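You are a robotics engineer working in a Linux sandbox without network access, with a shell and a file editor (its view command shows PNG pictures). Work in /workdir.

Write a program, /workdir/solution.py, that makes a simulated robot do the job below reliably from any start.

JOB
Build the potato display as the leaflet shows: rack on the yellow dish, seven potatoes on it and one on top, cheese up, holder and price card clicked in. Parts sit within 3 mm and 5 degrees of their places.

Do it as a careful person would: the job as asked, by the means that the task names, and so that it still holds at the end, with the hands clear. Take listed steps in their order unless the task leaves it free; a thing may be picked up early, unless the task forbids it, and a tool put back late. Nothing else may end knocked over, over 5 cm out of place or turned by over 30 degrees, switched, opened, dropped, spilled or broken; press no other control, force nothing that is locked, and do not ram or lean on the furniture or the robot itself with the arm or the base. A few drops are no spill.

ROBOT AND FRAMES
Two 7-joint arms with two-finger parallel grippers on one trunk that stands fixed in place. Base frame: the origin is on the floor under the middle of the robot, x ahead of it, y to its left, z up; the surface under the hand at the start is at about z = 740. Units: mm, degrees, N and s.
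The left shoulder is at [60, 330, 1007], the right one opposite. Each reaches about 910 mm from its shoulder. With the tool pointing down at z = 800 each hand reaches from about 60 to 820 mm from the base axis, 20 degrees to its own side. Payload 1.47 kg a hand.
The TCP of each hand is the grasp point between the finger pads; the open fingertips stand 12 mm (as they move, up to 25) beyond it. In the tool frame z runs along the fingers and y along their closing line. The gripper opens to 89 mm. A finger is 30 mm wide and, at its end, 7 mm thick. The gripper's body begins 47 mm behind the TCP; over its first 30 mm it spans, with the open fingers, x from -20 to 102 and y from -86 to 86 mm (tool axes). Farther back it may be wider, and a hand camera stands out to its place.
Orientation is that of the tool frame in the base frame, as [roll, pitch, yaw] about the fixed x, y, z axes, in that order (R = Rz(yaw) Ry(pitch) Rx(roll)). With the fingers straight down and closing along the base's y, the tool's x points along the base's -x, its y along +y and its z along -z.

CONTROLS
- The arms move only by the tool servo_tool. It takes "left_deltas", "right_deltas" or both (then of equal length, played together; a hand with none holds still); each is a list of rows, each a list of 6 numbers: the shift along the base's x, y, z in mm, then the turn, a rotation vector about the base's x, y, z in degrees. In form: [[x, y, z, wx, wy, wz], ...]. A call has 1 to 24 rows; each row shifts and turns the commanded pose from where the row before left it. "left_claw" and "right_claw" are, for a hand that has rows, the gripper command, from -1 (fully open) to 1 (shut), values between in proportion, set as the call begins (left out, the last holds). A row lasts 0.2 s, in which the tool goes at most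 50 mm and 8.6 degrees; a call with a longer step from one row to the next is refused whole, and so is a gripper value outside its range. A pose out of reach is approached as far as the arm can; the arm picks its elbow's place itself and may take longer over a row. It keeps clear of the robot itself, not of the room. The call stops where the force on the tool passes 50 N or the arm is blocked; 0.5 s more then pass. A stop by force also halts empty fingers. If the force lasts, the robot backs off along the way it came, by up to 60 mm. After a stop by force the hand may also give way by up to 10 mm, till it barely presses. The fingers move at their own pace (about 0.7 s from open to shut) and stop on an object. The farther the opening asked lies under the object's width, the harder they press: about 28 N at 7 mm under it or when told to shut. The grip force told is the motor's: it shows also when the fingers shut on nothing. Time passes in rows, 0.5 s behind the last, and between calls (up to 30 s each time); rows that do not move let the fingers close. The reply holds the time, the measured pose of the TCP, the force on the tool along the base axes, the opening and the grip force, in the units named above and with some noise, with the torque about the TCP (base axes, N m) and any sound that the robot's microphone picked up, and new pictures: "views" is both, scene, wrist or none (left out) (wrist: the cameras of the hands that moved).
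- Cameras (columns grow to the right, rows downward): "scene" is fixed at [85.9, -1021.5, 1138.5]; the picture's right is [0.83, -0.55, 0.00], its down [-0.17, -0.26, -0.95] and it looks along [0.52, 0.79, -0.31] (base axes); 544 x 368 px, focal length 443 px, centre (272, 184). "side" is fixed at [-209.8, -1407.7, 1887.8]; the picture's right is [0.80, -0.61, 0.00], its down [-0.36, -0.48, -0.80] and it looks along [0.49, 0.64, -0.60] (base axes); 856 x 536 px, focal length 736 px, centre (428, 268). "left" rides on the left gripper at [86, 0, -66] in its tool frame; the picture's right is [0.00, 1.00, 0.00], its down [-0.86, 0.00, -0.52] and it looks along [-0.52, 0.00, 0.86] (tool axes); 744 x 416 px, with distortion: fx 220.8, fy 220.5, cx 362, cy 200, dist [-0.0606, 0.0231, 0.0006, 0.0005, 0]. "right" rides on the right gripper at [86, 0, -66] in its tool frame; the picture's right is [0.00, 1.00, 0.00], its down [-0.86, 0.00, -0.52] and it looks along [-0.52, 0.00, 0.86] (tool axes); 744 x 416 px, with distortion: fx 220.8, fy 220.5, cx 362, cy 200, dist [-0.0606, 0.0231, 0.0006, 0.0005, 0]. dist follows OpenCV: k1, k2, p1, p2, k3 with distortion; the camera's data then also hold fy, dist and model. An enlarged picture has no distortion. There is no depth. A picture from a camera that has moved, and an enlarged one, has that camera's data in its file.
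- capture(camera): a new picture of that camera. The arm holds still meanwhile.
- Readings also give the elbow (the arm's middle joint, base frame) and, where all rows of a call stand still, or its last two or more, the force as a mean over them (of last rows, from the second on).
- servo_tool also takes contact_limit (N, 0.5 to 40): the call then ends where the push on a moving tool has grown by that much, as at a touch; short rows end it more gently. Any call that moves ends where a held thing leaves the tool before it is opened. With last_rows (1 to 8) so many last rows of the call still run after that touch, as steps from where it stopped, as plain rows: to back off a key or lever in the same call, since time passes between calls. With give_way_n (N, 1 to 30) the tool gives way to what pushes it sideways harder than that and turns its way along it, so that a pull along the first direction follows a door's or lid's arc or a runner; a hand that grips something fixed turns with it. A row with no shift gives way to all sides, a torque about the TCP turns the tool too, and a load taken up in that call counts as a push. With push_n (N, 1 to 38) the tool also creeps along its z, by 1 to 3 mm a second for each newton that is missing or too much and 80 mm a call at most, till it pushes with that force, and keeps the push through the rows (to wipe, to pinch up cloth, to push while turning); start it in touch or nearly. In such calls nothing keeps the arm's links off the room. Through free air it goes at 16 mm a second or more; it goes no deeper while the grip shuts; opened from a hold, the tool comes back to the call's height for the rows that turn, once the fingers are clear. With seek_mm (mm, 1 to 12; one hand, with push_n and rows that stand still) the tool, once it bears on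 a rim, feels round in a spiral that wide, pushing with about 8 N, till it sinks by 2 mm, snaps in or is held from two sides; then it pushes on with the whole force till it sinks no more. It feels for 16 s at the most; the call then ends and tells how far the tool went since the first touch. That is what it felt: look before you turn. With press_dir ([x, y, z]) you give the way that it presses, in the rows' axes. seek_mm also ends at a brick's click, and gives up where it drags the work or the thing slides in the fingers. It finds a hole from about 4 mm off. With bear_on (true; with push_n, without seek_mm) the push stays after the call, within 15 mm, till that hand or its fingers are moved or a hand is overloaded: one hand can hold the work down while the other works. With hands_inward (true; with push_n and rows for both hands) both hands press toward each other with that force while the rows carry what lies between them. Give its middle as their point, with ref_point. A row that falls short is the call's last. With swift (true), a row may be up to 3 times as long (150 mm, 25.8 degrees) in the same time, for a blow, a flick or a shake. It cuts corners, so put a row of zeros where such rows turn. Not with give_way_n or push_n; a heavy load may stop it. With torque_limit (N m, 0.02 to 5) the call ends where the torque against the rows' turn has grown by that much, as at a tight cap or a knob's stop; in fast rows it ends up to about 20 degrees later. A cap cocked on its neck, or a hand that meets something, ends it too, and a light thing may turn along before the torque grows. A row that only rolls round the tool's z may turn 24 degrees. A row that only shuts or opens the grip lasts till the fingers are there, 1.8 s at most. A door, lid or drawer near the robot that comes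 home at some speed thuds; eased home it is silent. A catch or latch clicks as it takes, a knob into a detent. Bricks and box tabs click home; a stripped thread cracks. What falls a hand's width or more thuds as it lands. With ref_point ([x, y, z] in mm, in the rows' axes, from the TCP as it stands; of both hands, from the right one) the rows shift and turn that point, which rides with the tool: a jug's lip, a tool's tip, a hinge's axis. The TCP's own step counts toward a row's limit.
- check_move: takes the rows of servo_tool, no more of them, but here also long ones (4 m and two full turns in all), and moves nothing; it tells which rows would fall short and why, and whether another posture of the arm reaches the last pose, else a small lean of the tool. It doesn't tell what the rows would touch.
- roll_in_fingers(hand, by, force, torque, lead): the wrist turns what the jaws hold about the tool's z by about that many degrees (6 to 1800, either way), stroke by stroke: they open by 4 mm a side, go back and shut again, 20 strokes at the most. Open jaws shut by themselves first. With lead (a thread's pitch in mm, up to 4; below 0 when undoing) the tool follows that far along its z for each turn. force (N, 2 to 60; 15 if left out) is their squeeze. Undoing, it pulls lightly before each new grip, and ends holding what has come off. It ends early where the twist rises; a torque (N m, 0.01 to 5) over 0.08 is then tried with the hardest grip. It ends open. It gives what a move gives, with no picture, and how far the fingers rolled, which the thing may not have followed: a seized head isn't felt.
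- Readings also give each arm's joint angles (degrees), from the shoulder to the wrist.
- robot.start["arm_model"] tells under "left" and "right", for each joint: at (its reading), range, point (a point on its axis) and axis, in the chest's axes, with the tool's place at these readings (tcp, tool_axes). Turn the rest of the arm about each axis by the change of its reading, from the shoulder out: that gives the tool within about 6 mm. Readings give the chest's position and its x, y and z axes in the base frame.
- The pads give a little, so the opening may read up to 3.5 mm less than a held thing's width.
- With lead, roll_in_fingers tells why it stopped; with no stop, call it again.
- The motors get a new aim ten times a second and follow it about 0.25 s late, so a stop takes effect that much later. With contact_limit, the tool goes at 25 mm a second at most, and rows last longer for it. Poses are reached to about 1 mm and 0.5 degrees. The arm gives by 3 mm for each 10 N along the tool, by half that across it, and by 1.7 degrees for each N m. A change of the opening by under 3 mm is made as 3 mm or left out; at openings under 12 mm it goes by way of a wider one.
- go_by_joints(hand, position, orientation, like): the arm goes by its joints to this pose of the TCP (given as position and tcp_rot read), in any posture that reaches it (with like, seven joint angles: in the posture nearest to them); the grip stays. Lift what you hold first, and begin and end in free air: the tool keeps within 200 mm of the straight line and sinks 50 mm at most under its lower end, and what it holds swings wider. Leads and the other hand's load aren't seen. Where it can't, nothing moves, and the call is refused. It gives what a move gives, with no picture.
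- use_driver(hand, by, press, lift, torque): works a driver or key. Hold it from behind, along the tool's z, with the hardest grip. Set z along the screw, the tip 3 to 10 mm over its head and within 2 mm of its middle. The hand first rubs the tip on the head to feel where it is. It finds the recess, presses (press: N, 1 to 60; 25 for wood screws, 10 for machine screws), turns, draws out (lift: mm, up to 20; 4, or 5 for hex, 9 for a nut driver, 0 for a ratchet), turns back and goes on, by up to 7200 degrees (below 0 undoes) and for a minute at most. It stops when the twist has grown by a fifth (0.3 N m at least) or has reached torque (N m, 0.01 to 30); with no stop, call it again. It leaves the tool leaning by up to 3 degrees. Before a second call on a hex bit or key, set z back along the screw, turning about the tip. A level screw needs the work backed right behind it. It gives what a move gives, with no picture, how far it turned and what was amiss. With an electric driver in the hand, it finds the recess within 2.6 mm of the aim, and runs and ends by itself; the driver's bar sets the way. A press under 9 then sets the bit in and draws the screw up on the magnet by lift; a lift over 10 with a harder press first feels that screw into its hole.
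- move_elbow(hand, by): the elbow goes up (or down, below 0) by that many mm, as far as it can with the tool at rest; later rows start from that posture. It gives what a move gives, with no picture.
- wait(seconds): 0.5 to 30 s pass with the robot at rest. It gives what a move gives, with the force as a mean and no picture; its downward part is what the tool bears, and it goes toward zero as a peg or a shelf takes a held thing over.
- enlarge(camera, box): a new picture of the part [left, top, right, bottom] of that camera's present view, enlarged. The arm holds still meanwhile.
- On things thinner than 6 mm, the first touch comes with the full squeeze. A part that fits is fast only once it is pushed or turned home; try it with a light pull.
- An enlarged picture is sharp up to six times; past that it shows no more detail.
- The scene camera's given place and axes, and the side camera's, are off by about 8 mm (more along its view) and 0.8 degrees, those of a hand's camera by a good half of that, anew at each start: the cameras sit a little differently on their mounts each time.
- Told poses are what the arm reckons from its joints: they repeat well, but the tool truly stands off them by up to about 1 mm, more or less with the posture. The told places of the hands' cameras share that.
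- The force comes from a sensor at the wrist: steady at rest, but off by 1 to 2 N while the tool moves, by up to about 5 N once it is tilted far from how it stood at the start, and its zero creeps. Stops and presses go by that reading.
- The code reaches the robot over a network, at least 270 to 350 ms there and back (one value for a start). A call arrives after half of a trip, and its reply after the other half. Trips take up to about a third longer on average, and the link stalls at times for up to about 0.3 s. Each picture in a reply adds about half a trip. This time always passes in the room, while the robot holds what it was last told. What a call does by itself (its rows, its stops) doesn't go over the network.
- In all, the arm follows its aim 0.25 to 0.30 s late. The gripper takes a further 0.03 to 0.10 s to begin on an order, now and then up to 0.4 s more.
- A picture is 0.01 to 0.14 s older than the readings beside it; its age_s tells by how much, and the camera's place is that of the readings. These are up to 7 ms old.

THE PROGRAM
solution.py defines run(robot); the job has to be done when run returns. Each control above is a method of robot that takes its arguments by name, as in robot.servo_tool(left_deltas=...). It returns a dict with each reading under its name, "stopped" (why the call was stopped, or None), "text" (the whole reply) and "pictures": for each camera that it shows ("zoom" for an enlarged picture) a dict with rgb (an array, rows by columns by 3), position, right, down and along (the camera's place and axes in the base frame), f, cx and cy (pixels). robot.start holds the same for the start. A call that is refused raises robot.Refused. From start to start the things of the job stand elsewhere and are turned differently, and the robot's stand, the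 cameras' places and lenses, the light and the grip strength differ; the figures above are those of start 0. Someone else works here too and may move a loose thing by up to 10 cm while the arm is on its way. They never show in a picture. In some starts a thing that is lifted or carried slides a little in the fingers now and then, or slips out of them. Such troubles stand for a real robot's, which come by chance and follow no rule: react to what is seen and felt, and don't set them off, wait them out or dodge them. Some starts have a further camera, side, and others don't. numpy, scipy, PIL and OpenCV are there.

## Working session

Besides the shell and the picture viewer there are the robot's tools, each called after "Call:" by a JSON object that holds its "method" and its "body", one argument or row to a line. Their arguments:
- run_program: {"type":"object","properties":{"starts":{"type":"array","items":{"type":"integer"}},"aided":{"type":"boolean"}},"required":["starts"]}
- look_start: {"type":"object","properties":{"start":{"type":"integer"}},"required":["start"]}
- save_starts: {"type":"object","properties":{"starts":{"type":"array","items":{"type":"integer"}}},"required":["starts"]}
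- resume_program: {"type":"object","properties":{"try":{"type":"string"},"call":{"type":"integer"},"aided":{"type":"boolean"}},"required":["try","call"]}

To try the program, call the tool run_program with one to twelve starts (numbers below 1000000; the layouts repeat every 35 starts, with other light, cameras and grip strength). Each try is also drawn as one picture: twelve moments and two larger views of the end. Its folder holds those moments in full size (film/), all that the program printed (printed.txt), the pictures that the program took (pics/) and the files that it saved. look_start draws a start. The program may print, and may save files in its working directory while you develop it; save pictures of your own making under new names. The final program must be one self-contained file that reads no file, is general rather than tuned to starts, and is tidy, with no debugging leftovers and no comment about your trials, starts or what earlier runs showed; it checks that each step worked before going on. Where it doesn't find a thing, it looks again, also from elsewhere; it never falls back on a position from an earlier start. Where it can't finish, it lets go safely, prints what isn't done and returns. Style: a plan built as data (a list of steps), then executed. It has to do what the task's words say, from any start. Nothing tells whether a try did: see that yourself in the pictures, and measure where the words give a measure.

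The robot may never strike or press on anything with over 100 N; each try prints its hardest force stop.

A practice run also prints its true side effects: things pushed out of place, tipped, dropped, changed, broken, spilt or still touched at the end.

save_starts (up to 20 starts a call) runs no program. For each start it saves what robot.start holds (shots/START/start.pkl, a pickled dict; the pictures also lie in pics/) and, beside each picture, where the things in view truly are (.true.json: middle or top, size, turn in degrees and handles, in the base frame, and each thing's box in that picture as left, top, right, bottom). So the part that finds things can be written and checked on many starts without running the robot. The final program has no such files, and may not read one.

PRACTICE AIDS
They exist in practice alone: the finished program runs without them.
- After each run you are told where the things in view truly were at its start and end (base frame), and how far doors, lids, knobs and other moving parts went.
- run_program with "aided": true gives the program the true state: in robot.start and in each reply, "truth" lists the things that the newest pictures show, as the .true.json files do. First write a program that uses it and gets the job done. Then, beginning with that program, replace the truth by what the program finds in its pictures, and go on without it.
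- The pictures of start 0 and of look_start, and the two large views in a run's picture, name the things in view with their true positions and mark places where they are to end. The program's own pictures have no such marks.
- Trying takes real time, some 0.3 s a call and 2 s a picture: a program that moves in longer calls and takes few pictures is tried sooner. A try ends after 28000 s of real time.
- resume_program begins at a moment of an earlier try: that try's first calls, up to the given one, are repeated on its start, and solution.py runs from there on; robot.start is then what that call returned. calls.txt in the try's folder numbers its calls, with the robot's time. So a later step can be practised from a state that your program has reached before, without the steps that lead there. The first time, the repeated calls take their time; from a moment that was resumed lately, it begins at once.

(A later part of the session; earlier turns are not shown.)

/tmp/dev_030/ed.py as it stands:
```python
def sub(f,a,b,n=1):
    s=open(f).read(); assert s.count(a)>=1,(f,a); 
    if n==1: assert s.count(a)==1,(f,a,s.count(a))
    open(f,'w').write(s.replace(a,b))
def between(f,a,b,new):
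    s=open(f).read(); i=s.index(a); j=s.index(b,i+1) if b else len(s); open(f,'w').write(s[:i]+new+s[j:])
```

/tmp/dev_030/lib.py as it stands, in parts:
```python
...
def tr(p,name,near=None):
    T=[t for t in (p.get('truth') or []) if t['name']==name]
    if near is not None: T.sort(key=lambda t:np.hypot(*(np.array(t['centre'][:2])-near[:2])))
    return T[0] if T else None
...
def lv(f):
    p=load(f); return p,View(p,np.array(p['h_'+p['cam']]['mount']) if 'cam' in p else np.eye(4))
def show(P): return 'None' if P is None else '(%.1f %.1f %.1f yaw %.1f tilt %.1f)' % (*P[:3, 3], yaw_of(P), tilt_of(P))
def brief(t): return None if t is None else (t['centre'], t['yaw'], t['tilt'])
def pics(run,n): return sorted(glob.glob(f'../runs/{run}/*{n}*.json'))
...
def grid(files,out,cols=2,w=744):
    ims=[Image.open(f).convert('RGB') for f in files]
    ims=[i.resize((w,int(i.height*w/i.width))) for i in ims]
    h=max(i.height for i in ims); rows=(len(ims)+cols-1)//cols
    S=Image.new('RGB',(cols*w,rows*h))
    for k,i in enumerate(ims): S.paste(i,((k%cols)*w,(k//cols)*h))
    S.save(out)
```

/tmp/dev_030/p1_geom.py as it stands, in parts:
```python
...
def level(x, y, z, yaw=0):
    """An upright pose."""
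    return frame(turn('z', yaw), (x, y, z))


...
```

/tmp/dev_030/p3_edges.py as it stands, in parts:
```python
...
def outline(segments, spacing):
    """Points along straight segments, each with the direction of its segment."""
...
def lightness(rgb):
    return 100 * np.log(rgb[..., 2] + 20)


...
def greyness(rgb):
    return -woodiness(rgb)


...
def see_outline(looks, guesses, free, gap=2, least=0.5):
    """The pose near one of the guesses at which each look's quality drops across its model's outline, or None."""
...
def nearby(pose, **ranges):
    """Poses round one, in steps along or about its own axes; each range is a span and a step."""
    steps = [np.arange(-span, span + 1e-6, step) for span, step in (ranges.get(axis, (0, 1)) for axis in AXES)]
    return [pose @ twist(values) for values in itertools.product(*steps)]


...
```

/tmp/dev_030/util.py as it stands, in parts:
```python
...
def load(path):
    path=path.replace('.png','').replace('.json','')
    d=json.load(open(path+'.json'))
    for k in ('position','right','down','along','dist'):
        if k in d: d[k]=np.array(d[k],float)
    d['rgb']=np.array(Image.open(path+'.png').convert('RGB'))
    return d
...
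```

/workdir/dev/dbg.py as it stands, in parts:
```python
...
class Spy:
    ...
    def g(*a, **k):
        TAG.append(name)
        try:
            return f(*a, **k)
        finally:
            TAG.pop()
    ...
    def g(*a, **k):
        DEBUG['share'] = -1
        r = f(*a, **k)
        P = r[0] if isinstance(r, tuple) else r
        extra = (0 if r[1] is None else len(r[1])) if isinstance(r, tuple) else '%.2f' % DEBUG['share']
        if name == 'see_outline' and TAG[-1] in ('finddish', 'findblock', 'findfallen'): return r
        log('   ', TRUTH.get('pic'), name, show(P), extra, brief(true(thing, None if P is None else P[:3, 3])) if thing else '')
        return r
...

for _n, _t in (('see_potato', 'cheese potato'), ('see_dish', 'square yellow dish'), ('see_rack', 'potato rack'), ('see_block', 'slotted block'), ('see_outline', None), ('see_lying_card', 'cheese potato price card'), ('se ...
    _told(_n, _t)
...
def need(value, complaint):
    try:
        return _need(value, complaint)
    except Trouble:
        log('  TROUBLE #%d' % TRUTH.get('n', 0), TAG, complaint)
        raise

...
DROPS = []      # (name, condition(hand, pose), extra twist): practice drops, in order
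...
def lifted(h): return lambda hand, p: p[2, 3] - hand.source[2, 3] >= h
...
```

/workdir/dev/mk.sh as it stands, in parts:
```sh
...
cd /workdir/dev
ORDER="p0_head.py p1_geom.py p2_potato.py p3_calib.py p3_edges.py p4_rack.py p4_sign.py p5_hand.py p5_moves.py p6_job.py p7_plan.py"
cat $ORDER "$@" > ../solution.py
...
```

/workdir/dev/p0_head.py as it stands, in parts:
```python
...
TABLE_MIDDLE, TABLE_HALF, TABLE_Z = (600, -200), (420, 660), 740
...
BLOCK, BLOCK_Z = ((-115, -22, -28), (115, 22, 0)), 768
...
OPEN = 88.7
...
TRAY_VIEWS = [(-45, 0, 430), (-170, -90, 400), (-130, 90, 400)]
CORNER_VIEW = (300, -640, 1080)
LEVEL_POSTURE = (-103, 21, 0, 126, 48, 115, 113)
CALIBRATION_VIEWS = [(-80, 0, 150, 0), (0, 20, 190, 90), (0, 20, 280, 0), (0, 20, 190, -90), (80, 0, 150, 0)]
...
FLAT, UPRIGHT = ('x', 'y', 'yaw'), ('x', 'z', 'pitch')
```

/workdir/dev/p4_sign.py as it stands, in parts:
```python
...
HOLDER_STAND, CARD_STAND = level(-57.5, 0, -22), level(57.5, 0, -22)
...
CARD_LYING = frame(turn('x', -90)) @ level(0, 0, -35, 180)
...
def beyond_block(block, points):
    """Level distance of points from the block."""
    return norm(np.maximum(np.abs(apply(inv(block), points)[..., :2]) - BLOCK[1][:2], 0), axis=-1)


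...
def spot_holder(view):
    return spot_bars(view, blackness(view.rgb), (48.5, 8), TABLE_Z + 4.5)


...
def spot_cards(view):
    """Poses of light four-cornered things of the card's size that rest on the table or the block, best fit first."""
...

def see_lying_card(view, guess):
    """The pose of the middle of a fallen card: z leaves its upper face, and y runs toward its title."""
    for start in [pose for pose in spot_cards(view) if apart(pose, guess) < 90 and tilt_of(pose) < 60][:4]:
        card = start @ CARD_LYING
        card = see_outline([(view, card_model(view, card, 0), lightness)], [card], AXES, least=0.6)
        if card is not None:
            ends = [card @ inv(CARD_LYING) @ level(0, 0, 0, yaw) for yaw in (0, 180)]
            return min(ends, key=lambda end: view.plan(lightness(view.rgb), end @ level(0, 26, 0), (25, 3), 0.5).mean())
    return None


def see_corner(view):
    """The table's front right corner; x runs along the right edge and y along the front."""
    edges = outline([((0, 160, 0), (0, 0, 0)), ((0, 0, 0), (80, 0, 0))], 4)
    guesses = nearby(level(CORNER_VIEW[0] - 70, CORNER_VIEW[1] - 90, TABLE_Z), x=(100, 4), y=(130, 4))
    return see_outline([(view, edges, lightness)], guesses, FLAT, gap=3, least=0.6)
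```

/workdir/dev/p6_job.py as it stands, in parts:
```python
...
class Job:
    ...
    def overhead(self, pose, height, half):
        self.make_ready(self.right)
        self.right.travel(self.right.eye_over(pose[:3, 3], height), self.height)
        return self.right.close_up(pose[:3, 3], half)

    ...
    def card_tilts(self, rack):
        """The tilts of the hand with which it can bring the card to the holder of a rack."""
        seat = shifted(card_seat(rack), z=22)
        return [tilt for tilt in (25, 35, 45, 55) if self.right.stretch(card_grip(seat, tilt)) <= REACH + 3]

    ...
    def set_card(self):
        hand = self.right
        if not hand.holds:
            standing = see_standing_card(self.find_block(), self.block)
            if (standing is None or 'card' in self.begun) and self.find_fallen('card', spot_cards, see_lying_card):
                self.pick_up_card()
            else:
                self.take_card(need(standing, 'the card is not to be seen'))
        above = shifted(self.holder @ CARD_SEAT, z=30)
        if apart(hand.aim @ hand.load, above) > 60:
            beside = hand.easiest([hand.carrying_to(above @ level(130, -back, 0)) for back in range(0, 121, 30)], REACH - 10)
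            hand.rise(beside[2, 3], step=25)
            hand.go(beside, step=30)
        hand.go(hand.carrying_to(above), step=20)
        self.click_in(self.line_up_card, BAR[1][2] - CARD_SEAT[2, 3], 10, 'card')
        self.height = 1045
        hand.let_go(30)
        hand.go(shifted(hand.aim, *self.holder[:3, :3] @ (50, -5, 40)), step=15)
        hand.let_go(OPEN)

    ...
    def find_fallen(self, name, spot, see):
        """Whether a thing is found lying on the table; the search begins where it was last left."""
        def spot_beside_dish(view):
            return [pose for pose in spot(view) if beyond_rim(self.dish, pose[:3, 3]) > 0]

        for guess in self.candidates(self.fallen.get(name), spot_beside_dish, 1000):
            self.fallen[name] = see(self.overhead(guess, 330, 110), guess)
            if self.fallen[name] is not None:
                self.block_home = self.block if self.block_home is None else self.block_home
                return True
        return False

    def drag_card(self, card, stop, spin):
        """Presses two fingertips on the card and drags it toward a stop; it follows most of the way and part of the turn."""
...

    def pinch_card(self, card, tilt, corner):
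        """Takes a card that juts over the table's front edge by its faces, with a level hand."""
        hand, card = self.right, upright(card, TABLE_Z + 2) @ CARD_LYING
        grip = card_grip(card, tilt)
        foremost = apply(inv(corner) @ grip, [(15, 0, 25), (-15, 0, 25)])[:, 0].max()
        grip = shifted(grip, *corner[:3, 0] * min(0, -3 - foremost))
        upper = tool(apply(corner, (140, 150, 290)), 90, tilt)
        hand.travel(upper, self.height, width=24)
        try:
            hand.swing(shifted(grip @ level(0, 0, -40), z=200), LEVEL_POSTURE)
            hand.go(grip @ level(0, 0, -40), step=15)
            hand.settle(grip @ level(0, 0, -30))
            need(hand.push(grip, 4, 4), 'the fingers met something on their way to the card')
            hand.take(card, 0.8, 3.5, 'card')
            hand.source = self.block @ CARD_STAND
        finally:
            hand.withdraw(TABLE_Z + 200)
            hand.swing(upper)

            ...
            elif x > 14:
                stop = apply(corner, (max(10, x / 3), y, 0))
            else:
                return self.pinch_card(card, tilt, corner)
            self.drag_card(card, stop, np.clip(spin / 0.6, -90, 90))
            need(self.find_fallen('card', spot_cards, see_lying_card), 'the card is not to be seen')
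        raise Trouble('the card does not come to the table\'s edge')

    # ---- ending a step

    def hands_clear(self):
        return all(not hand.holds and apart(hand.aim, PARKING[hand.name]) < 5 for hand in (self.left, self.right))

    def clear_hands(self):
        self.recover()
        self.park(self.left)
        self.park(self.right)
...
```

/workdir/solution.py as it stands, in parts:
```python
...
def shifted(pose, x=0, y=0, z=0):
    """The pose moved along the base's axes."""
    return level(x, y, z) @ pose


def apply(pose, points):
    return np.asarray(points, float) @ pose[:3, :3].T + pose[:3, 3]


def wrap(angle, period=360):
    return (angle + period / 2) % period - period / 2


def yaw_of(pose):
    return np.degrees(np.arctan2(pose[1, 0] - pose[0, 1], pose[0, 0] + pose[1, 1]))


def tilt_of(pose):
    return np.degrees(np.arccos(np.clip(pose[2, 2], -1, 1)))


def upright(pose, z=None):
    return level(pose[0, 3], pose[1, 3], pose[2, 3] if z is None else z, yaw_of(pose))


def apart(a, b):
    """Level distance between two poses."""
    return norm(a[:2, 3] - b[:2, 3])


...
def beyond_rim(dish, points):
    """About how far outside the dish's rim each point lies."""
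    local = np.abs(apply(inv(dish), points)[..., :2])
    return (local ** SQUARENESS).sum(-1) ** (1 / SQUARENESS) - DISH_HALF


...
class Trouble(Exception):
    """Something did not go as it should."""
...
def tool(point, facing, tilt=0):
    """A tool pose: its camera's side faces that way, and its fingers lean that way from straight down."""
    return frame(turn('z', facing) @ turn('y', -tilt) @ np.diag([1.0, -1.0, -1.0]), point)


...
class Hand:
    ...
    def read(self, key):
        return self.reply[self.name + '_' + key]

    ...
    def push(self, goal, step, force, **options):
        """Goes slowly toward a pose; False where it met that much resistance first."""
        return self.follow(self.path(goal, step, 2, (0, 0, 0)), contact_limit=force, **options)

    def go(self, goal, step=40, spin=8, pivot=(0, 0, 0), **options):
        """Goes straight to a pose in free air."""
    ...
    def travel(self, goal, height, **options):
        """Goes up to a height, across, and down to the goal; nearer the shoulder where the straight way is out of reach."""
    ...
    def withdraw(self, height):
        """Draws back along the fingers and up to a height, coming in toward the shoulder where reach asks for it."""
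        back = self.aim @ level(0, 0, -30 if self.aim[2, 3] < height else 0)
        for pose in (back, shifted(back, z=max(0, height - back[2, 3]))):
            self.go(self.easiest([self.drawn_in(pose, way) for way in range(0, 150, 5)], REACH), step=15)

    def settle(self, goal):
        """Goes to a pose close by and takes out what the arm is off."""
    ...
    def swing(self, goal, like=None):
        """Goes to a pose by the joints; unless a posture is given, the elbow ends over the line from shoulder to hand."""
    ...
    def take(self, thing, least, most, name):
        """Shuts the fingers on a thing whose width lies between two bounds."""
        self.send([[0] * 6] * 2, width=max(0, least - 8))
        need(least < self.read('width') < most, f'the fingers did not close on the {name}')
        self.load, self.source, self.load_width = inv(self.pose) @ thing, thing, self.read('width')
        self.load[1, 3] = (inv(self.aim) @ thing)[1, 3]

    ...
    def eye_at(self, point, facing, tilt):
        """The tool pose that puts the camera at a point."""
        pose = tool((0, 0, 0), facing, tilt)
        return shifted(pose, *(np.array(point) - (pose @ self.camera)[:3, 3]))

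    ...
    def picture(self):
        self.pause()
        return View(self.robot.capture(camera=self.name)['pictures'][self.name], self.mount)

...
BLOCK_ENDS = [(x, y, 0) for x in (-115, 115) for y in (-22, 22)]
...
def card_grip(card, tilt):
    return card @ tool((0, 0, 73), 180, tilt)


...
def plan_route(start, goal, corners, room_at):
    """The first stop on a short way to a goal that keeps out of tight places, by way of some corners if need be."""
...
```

View /tmp/g.png

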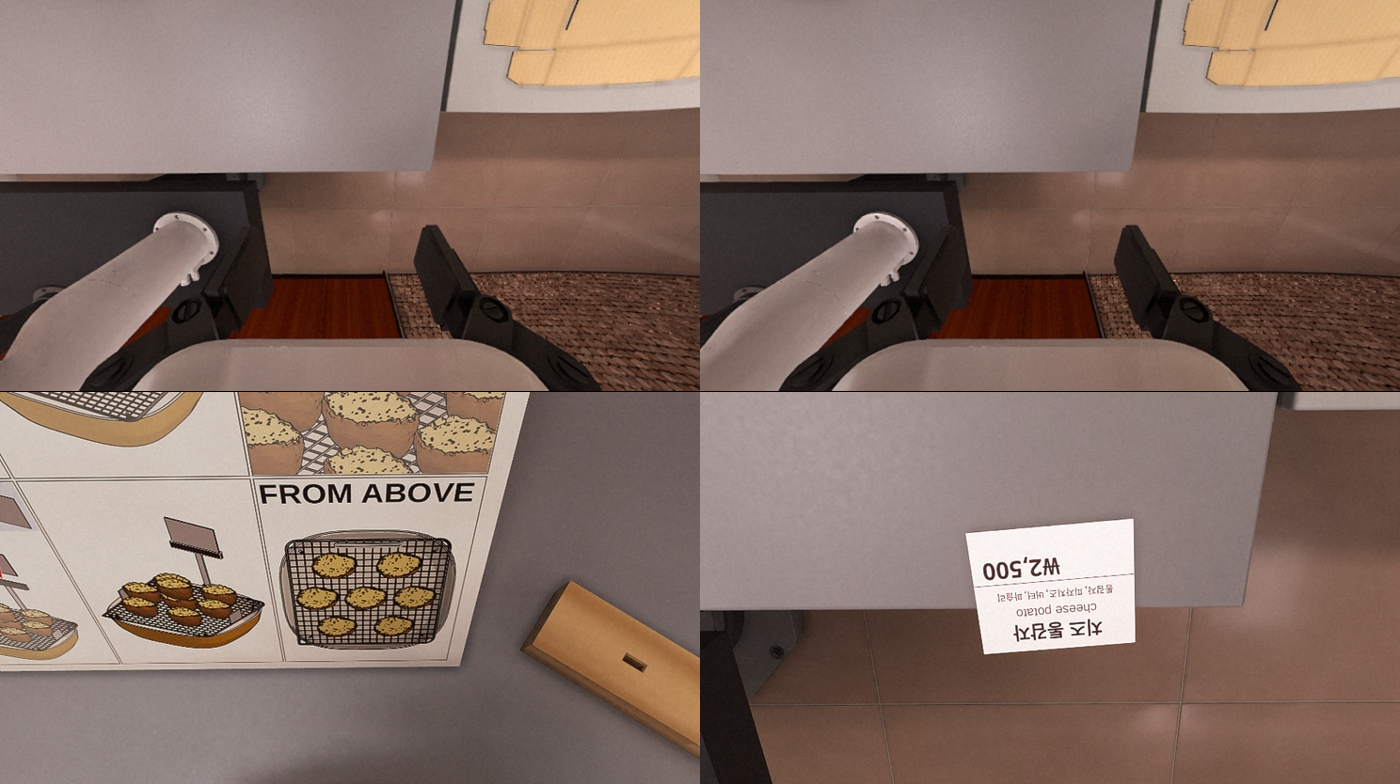

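```bash
cd /workdir/dev; cat > /tmp/a.py <<'EOF'
from lib import *
import lib
fs=[pics('032_start53',n)[0] for n in ('007_','026_','030_','034_','038_')]+pics('031_start53','005_')+pics('027_start53','008_')
_fo=lib.fit_outline; S=[0]
def fo(*a):
    r=_fo(*a); S[0]=r[1]; return r
lib.fit_outline=fo
edges = outline([((0, 120, 0), (0, 0, 0)), ((0, 0, 0), (80, 0, 0))], 4)
guesses = nearby(level(CORNER_VIEW[0] - 70, CORNER_VIEW[1] - 90, TABLE_Z), x=(100, 4), y=(130, 4))
for f in fs:
    p,v=lv(f); out=[]
    for q in (lightness, greyness, lambda c: lightness(c)+greyness(c), lambda c: lightness(c)+2*greyness(c)):
        r=see_outline([(v,edges,q)],guesses,FLAT,gap=3,least=0); out.append((show(r)[:14],round(S[0],2)))
    print(f[8:30],out)
# other wide pictures that show the corner
import random
fs=[f for r in ('025','023') for f in glob.glob('../runs/%s_*/*_rw.json'%r)]
n=0; seen={}
for f in sorted(fs):
    p=json.load(open(f)); e=np.array(p['position']); run=f.split('/')[2]
    if e[2]>1100 and e[1]<-350 and seen.get(run,0)<1:
        p,v=lv(f); seen[run]=1; out=[]
        for q in (lightness, greyness, lambda c: lightness(c)+greyness(c), lambda c: lightness(c)+2*greyness(c)):
            r=see_outline([(v,edges,q)],guesses,FLAT,gap=3,least=0); out.append((show(r)[:14],round(S[0],2)))
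        print(run,e.round(),out)
EOF
./py /tmp/a.py
```

```text
032_start53/007_setcar [('(196.2 -797.2 ', np.float64(0.56)), ('(196.3 -797.9 ', np.float64(0.5)), ('(197.6 -797.9 ', np.float64(0.62)), ('(199.2 -798.8 ', np.float64(0.8))]
032_start53/026_setcar [('(198.4 -797.7 ', np.float64(0.58)), ('(197.0 -797.8 ', np.float64(0.5)), ('(198.8 -798.1 ', np.float64(0.82)), ('(198.7 -798.1 ', np.float64(0.88))]
032_start53/030_setcar [('(197.2 -797.7 ', np.float64(0.6)), ('(197.0 -798.2 ', np.float64(0.54)), ('(199.2 -798.8 ', np.float64(0.62)), ('(199.5 -799.0 ', np.float64(0.78))]
032_start53/034_setcar [('(198.5 -683.9 ', np.float64(0.58)), ('(196.3 -797.6 ', np.float64(0.5)), ('(199.6 -798.7 ', np.float64(0.66)), ('(199.9 -798.7 ', np.float64(0.76))]
032_start53/038_setcar [('(198.9 -687.9 ', np.float64(0.6)), ('(198.4 -798.5 ', np.float64(0.48)), ('(198.7 -798.3 ', np.float64(0.7)), ('(198.8 -798.4 ', np.float64(0.86))]
031_start53/005_setcar [('(198.4 -798.0 ', np.float64(0.64)), ('(197.1 -798.2 ', np.float64(0.5)), ('(198.6 -798.3 ', np.float64(0.8)), ('(198.6 -798.3 ', np.float64(0.94))]
027_start53/008_x_rw.j [('(196.8 -797.8 ', np.float64(0.64)), ('(196.5 -798.1 ', np.float64(0.5)), ('(197.2 -798.2 ', np.float64(0.6)), ('(198.8 -799.0 ', np.float64(0.76))]
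023_start70 [ 600. -378. 1221.] [('(198.2 -608.4 ', np.float64(0.58)), ('(197.5 -636.2 ', np.float64(0.44)), ('(198.2 -614.1 ', np.float64(0.6)), ('(198.6 -614.8 ', np.float64(0.54))]
023_start72 [ 602. -382. 1219.] [('(247.3 -612.3 ', np.float64(0.6)), ('(247.0 -615.2 ', np.float64(0.6)), ('(247.0 -614.4 ', np.float64(0.66)), ('(247.1 -611.9 ', np.float64(0.66))]
023_start73 [ 602. -378. 1220.] [('(247.4 -595.8 ', np.float64(0.7)), ('None', np.float64(0.0)), ('(247.3 -595.7 ', np.float64(0.7)), ('(247.2 -595.7 ', np.float64(0.7))]
023_start78 [ 600. -380. 1219.] [('(197.5 -609.5 ', np.float64(0.62)), ('(296.1 -845.5 ', np.float64(0.18)), ('(197.3 -613.0 ', np.float64(0.62)), ('(197.2 -612.7 ', np.float64(0.68))]
023_start81 [ 603. -380. 1220.] [('(196.5 -623.0 ', np.float64(0.66)), ('(196.2 -619.9 ', np.float64(0.32)), ('(196.5 -620.0 ', np.float64(0.66)), ('(196.4 -620.0 ', np.float64(0.66))]
023_start83 [ 600. -380. 1219.] [('(199.1 -615.8 ', np.float64(0.68)), ('(199.4 -600.0 ', np.float64(0.3)), ('(199.1 -615.9 ', np.float64(0.68)), ('(199.1 -615.9 ', np.float64(0.66))]
023_start86 [ 598. -382. 1220.] [('(198.6 -608.0 ', np.float64(0.66)), ('(297.0 -856.0 ', np.float64(0.34)), ('(198.5 -605.3 ', np.float64(0.68)), ('(198.5 -605.3 ', np.float64(0.68))]
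023_start89 [ 600. -380. 1220.] [('(196.5 -629.7 ', np.float64(0.6)), ('(193.8 -635.2 ', np.float64(0.36)), ('(196.4 -630.1 ', np.float64(0.58)), ('(196.3 -632.2 ', np.float64(0.62))]
025_start107 [ 600. -379. 1221.] [('(246.9 -606.7 ', np.float64(0.62)), ('(246.7 -604.0 ', np.float64(0.6)), ('(246.9 -601.3 ', np.float64(0.64)), ('(246.8 -600.9 ', np.float64(0.66))]
025_start110 [ 602. -380. 1220.] [('(198.2 -627.1 ', np.float64(0.62)), ('(198.2 -629.2 ', np.float64(0.3)), ('(198.2 -621.5 ', np.float64(0.6)), ('(198.1 -621.5 ', np.float64(0.58))]
025_start113 [ 601. -383. 1221.] [('(199.2 -611.3 ', np.float64(0.56)), ('(198.7 -616.0 ', np.float64(0.48)), ('(199.0 -614.1 ', np.float64(0.56)), ('(199.0 -612.4 ', np.float64(0.52))]
025_start116 [ 600. -380. 1221.] [('(195.5 -635.6 ', np.float64(0.68)), ('(195.0 -640.0 ', np.float64(0.24)), ('(195.4 -632.5 ', np.float64(0.64)), ('(195.9 -624.1 ', np.float64(0.68))]
025_start121 [ 602. -381. 1218.] [('(197.5 -636.9 ', np.float64(0.56)), ('(195.7 -616.0 ', np.float64(0.36)), ('(195.7 -619.1 ', np.float64(0.66)), ('(195.7 -621.9 ', np.float64(0.66))]
025_start123 [ 601. -378. 1219.] [('(196.1 -615.4 ', np.float64(0.66)), ('(196.4 -604.5 ', np.float64(0.56)), ('(196.2 -615.5 ', np.float64(0.66)), ('(196.1 -615.4 ', np.float64(0.68))]
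```

```bash
cd /workdir/dev; cat > /tmp/e.py <<'EOF'
from ed import *
between('p4_sign.py', "def see_corner(view):", None, '''def see_table_edge(view):
    """A level pose on the table's front edge where a level hand has room beside the robot's stand; x points into the table."""
    edges = outline([((0, 50, 0), (0, -50, 0))], 3)
    guesses = nearby(level(*FREE_EDGE, TABLE_Z), x=(100, 2))
    return see_outline([(view, edges, lightness)], guesses, ('x', 'yaw'), gap=3, least=0.7)
''')
sub('p0_head.py', "CORNER_VIEW = (300, -640, 1080)\n", "FREE_EDGE, EDGE_VIEW = (230, -635), (300, -635, 1020)\n")
sub('p4_sign.py', "def see_lying_card(view, guess):", "def see_lying_card(view, guess, block):")
sub('p4_sign.py', '''    for start in [pose for pose in spot_cards(view) if apart(pose, guess) < 90 and tilt_of(pose) < 60][:4]:
''', '''    steepest = 60 if beyond_block(block, guess[:3, 3]) < 70 else 20
    for start in [pose for pose in spot_cards(view) if apart(pose, guess) < 90 and tilt_of(pose) < steepest][:4]:
''')
sub('p6_job.py', "self.fallen[name] = see(self.overhead(guess, 330, 110), guess)", "self.fallen[name] = see(self.overhead(guess, 330, 110), guess, self.block)")
sub('p6_job.py', "if (standing is None or 'card' in self.begun) and", "if (standing is None or tilt_of(standing) > 1) and")
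between('p6_job.py', "    def pinch_card(", "    # ---- ending a step", '''    def pinch_card(self, card, tilt, edge):
        """Takes a card that juts over the table's front edge by its faces, with a level hand."""
        hand, card = self.right, upright(card, TABLE_Z + 2) @ CARD_LYING
        grip = card_grip(card, tilt)
        foremost = apply(inv(edge) @ grip, [(15, 0, 25), (-15, 0, 25)])[:, 0].max()
        grip = shifted(grip, *edge[:3, 0] * min(0, -3 - foremost))
        upper, lower = edge @ tool((100, 0, 260), -90), grip @ level(0, 0, -30)
        hand.travel(upper, self.height, width=24)
        posture = list(hand.read('joint angles'))
        try:
            hand.swing(shifted(lower, z=200), LEVEL_POSTURE)
            hand.go(lower, step=15)
            hand.settle(lower)
            need(hand.push(grip, 4, 4), 'the fingers met something on their way to the card')
            hand.take(card, 0.8, 3.5, 'card')
            hand.source = self.block @ CARD_STAND
        finally:
            hand.withdraw(TABLE_Z + 200)
            hand.swing(upper, posture)

    def pick_up_card(self):
        """Drags a fallen card to the table's front edge, turning it on the way, and takes it there."""
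        def room_at(points):
            return np.min([beyond_block(self.block, points) - 62, beyond_rim(self.dish, points) - 100,
                           points[:, 1] - rightmost, 865 - norm(points[:, :2] - hand.shoulder[:2], axis=1)], 0)

        hand, tilt = self.right, min(self.card_tilts(self.rack), default=55)
        hand.travel(hand.eye_at(EDGE_VIEW, 0, 0), self.height, width=OPEN)
        edge = need(see_table_edge(hand.picture()), 'the table\\'s edge is not to be seen')
        rightmost = min(edge[1, 3], self.table_edge, apply(self.block, BLOCK_ENDS)[:, 1].min()) - 20
        corners = apply(self.block, [(x, y, TABLE_Z - BLOCK_Z) for x in (-180, 180) for y in (-87, 87)])
        for _ in range(25):
            card = self.fallen['card']
            x, y, _ = apply(inv(edge), card[:3, 3])
            spin = wrap(yaw_of(edge) + 120 - tilt - yaw_of(card))
            if x > 160 or abs(y) > 20 or abs(spin) > (15 if x < 60 else 8):
                lane = apply(edge, (210 if x < 140 else 100, 0, 0))
                stop = plan_route(upright(card, TABLE_Z)[:3, 3], lane, corners, room_at)
            elif x > 14:
                stop = apply(edge, (max(10, x / 4), 0, 0))
            else:
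                return self.pinch_card(card, tilt, edge)
            self.drag_card(card, stop, np.clip(spin / 0.6, -90, 90))
            need(self.find_fallen('card', spot_cards, see_lying_card), 'the card is not to be seen')
        raise Trouble('the card does not come to the table\\'s edge')

''')
sub('dbg.py', "('see_corner', None)", "('see_table_edge', None)")
EOF
./py /tmp/e.py; cat > /tmp/a.py <<'EOF'
from lib import *
import lib
fs=[pics('032_start53',n)[0] for n in ('007_','026_','030_','034_','038_')]+pics('031_start53','005_')+pics('027_start53','008_')
_fo=lib.fit_outline; S=[0]
def fo(*a):
    r=_fo(*a); S[0]=r[1]; return r
lib.fit_outline=fo
for f in fs:
    p,v=lv(f); print(show(see_table_edge(v)),S)
EOF
./py /tmp/a.py; grep -n "table_edge" p6_job.py; ./res.sh 023_start70 21; cat >> ../solution.py <<'EOF'
EXTRA = dict(clutter=[], missed=[], rack_trim=np.zeros(2), fallen={}); SHIFT = 1; KEEP = 1
DROPS += [('card', lifted(70), [0, 0, 0, 20, 0, 0])]
EOF
```

```text
(197.6 -635.0 740.0 yaw -0.1 tilt 0.0) [np.float64(1.0)]
(197.8 -635.0 740.0 yaw 1.1 tilt 0.0) [np.float64(1.0)]
(198.0 -635.0 740.0 yaw 0.1 tilt 0.0) [np.float64(1.0)]
(198.1 -635.0 740.0 yaw 0.0 tilt 0.0) [np.float64(0.9696969696969697)]
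(198.0 -635.0 740.0 yaw 1.1 tilt 0.0) [np.float64(0.9696969696969697)]
(197.4 -635.0 740.0 yaw 1.0 tilt 0.0) [np.float64(1.0)]
(197.6 -635.0 740.0 yaw -0.1 tilt 0.0) [np.float64(1.0)]
12:        self.dish_home = self.block_home = self.block_goal = self.table_edge = None
88:                    self.table_edge = self.table_edge or rack[1, 3] - 140
456:        edge = min(self.table_edge, apply(block, BLOCK_ENDS)[:, 1].min())
712:        edge = need(see_table_edge(hand.picture()), 'the table\'s edge is not to be seen')
713:        rightmost = min(edge[1, 3], self.table_edge, apply(self.block, BLOCK_ENDS)[:, 1].min()) - 20
../runs/023_start70/state_21_call667.pkl
2099 ../solution.py
```

Call:
{"method": "resume_program", "body": {
  "try": "023_start70",
  "call": 667,
  "aided": true
}}

```text
start 70: the program ran to its end; ended at 1415 s after 242 calls; force stops 0; side effects: none; picture: runs/033_start70/film.png
truly, at the start (base frame, mm): square yellow dish middle [575.0, -186.0, 776.0], turned -93.0 degrees; potato rack middle [471.0, -529.0, 765.0], turned -11.0 degrees; cheese potato middle [476.0, 61.0, 764.0], turned -179.0 degrees; cheese potato middle [479.0, 146.0, 764.0], turned 174.0 degrees; cheese potato middle [480.0, 229.0, 764.0], turned -1.0 degrees; cheese potato middle [574.0, 57.0, 764.0], turned 178.0 degrees; cheese potato middle [575.0, 140.0, 764.0], turned -6.0 degrees; cheese potato middle [580.0, 229.0, 764.0], turned -177.0 degrees; cheese potato middle [670.0, 50.0, 764.0], turned 2.0 degrees; cheese potato middle [675.0, 139.0, 764.0], turned 176.0 degrees; card holder middle [769.0, -467.0, 811.0], turned -55.0 degrees; cheese potato price card middle [836.0, -561.0, 781.0], turned -55.0 degrees; dark baking tray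 middle [576.0, 141.0, 746.0], turned -92.0 degrees; uncapped kale pouch middle [557.0, 400.0, 806.0], turned -87.0 degrees; uncapped kale pouch middle [627.0, 400.0, 806.0], turned -92.0 degrees; uncapped kale pouch middle [697.0, 400.0, 806.0], turned -89.0 degrees
truly, at the end (base frame, mm): square yellow dish middle [575.0, -186.0, 776.0], turned -93.0 degrees; potato rack middle [575.0, -186.0, 820.0], turned -93.0 degrees; cheese potato middle [641.0, -236.0, 835.0], turned -93.0 degrees; cheese potato middle [645.0, -141.0, 835.0], turned -93.0 degrees; cheese potato middle [577.0, -108.0, 835.0], turned -93.0 degrees; cheese potato middle [570.0, -262.0, 835.0], turned -93.0 degrees; cheese potato middle [573.0, -186.0, 835.0], turned -93.0 degrees; cheese potato middle [506.0, -133.0, 835.0], turned -93.0 degrees; cheese potato middle [500.0, -230.0, 835.0], turned -93.0 degrees; cheese potato middle [574.0, -185.0, 874.0], turned -94.0 degrees; card holder middle [683.0, -192.0, 881.0], turned -93.0 degrees; cheese potato price card middle [685.0, -192.0, 969.0], turned -92.0 degrees; dark baking tray middle [576.0, 141.0, 746.0], turned -92.0 degrees; slotted block middle [640.0, -527.0, 754.0], turned -117.0 degrees; leaflet middle [883.0, 65.0, 873.0], turned -86.0 degrees
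truly, parts that move: pizza box inner wall turns from 90 (shut) to 0 (open) degrees: 0 at the start, 0 to 0 on the way, 0 at the end; pizza box wall top turns from 90 (shut) to 0 (open) degrees: -0 at the start, -0 to -0 on the way, -0 at the end; pizza box right front ear turns from 90 (shut) to 0 (open) degrees: -0 at the start, -0 to -0 on the way, -0 at the end; pizza box left front ear turns from 90 (shut) to 0 (open) degrees: -0 at the start, -0 to -0 on the way, -0 at the end; pizza box front wall turns from 90 (shut) to 0 (open) degrees: -0 at the start, -0 to -0 on the way, -0 at the end
price card clicked in: the right hand was stopped
The potato display is built.
```

```bash
cd /workdir; grep -v "see_outline" runs/033_start70/log.txt | cut -c1-200 | head -70
```

```text
ACT price card clicked in #0 0s R [-3, 15, 20, 92, -8, 65, 19] [182, -318, 1278]
    001_findblock_rz see_block (664.1 -536.7 768.0 yaw -104.2 tilt 0.0) 0.92 T(663 -538 754 yaw -104 tilt 0)
  DROP card (649.8 -592.1 836.0 yaw -104.3 tilt 20.2)
    ! #19 setcard 1000s r [625.1, -587.3, 905.0] [0.5, -0.3, 0.9] 26.7 [-28, 27, -6, 97, 42, 55, -138] heard: thud
  TROUBLE #21 ['x', 'setcard'] the right hand was stopped
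ACT price card clicked in #34 1023s R [-29, 21, -8, 91, 37, 65, -132] [192, -412, 1261]
    004_findblock_rz see_block (664.0 -537.7 768.0 yaw -104.1 tilt 0.0) 0.91 T(664 -538 754 yaw -104 tilt 0)
    006_findfallen_rz see_lying_card (784.8 -601.7 741.8 yaw 86.8 tilt 0.6) 1.00 T(785 -603 741 yaw -93 tilt 90)
    007_setcard_rw see_table_edge (198.7 -635.0 740.0 yaw 0.3 tilt 0.0) 1.00 
    DRAG to [ 785. -682.] spin 14
    008_findfallen_rz see_lying_card (791.3 -663.9 741.7 yaw 89.2 tilt 0.5) 1.00 T(791 -665 741 yaw -91 tilt 90)
    DRAG to [ 722. -704.] spin 10
    009_findfallen_rz see_lying_card (732.5 -696.9 741.7 yaw 89.1 tilt 0.6) 1.00 T(732 -698 741 yaw -91 tilt 90)
    DRAG to [ 653. -697.] spin 10
    010_findfallen_rz see_lying_card (668.3 -693.0 742.3 yaw 75.7 tilt 1.8) 0.99 T(668 -694 741 yaw -104 tilt 90)
    DRAG to [ 588. -693.] spin 33
    011_findfallen_rz see_lying_card (614.3 -693.8 742.6 yaw 46.9 tilt 1.7) 0.99 T(614 -695 741 yaw -133 tilt 90)
    DRAG to [ 536. -691.] spin 81
    012_findfallen_rz see_lying_card (547.2 -695.8 742.0 yaw 70.6 tilt 0.2) 1.00 T(547 -697 741 yaw -109 tilt 90)
    DRAG to [ 299. -634.] spin 41
    013_findfallen_rz see_lying_card (461.0 -676.8 741.7 yaw 93.3 tilt 0.9) 1.00 T(461 -678 741 yaw -87 tilt 90)
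    DRAG to [ 299. -634.] spin 3
    014_findfallen_rz see_lying_card (373.4 -646.8 741.8 yaw 92.3 tilt 1.0) 1.00 T(373 -648 741 yaw -88 tilt 90)
    DRAG to [ 299. -634.] spin 5
    015_findfallen_rz see_lying_card (304.9 -634.4 742.0 yaw 96.8 tilt 0.9) 1.00 T(305 -635 741 yaw -83 tilt 90)
    DRAG to [ 225. -635.] spin -3
    016_findfallen_rz see_lying_card (235.8 -631.7 741.7 yaw 97.3 tilt 0.8) 1.00 T(236 -632 741 yaw -83 tilt 90)
    DRAG to [ 209. -635.] spin -3
    017_findfallen_rz see_lying_card (213.7 -635.1 742.1 yaw 95.0 tilt 0.8) 1.00 T(213 -636 741 yaw -85 tilt 90)
    DRAG to [ 209. -635.] spin 1
    018_findfallen_rz see_lying_card (211.1 -636.3 742.1 yaw 95.4 tilt 0.8) 1.00 T(211 -637 741 yaw -85 tilt 90)
    joints #191 1333s right [-104, 28, -6, 116, 47, 118, 114] [140.5, -655.1, 941.9] None
    joints #203 1356s right [-53, -17, 1, 129, 0, 68, 38] [298.3, -635.0, 999.8] None
    in hand card [0.1, 0.0, 0.7, -0.0, 0.0, -0.0]
    in hand card [0.1, 0.0, -0.2, -0.0, -0.1, -0.0]
    in hand card [-0.1, 0.0, 0.1, -0.0, 0.0, -0.0]
    ! #237 clickin 1408s r [685.6, -190.4, 1014.8] [-0.2, -0.5, 6.2] 2.1 [-6, 32, 15, 71, 18, 75, -85] heard: snap
    OFF cardsits [-0.2, 0.0, 0.1, 0.0, -0.1, 0.0] True
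DONE price card clicked in #242 1415s
real 152 s
```

```bash
cd /workdir/dev; cat > /tmp/a.py <<'EOF'
from lib import *
import lib
grid([pics('028_start53',n)[0].replace('json','png') for n in ('004_','005_','006_','003_')],'/tmp/g.png',2,700)
for n in ('004_','005_','006_'):
    p,v=lv(pics('028_start53',n)[0]); print(n,brief(tr(p,'card holder')),[show(x) for x in spot_holder(v)])
EOF
./py /tmp/a.py
```

```text
004_ ([587.0, -542.0, 743.0], -142.0, 89) ['(772.0 -800.0 744.5 yaw 0.0 tilt 0.0)', '(652.0 -800.0 744.5 yaw 0.0 tilt 0.0)', '(532.0 -800.0 744.5 yaw 0.0 tilt 0.0)', '(892.0 -800.0 744.5 yaw 0.0 tilt 0.0)', '(400.0 128.0 744.5 yaw -96.0 tilt 0.0)', '(544.0 -256.0 744.5 yaw -162.0 tilt 0.0)', '(280.0 28.0 744.5 yaw -120.0 tilt 0.0)', '(660.0 156.0 744.5 yaw -6.0 tilt 0.0)']
005_ ([587.0, -542.0, 743.0], -142.0, 89) ['(616.0 -588.0 744.5 yaw -144.0 tilt 0.0)', '(624.0 -408.0 744.5 yaw 0.0 tilt 0.0)', '(504.0 -396.0 744.5 yaw -24.0 tilt 0.0)']
006_ ([587.0, -542.0, 743.0], -142.0, 89) ['(188.0 368.0 744.5 yaw -90.0 tilt 0.0)', '(652.0 -800.0 744.5 yaw 0.0 tilt 0.0)', '(192.0 232.0 744.5 yaw -90.0 tilt 0.0)', '(856.0 -800.0 744.5 yaw 0.0 tilt 0.0)', '(620.0 -588.0 744.5 yaw -138.0 tilt 0.0)', '(448.0 160.0 744.5 yaw 0.0 tilt 0.0)', '(380.0 -800.0 744.5 yaw 0.0 tilt 0.0)', '(528.0 -800.0 744.5 yaw 0.0 tilt 0.0)']
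```

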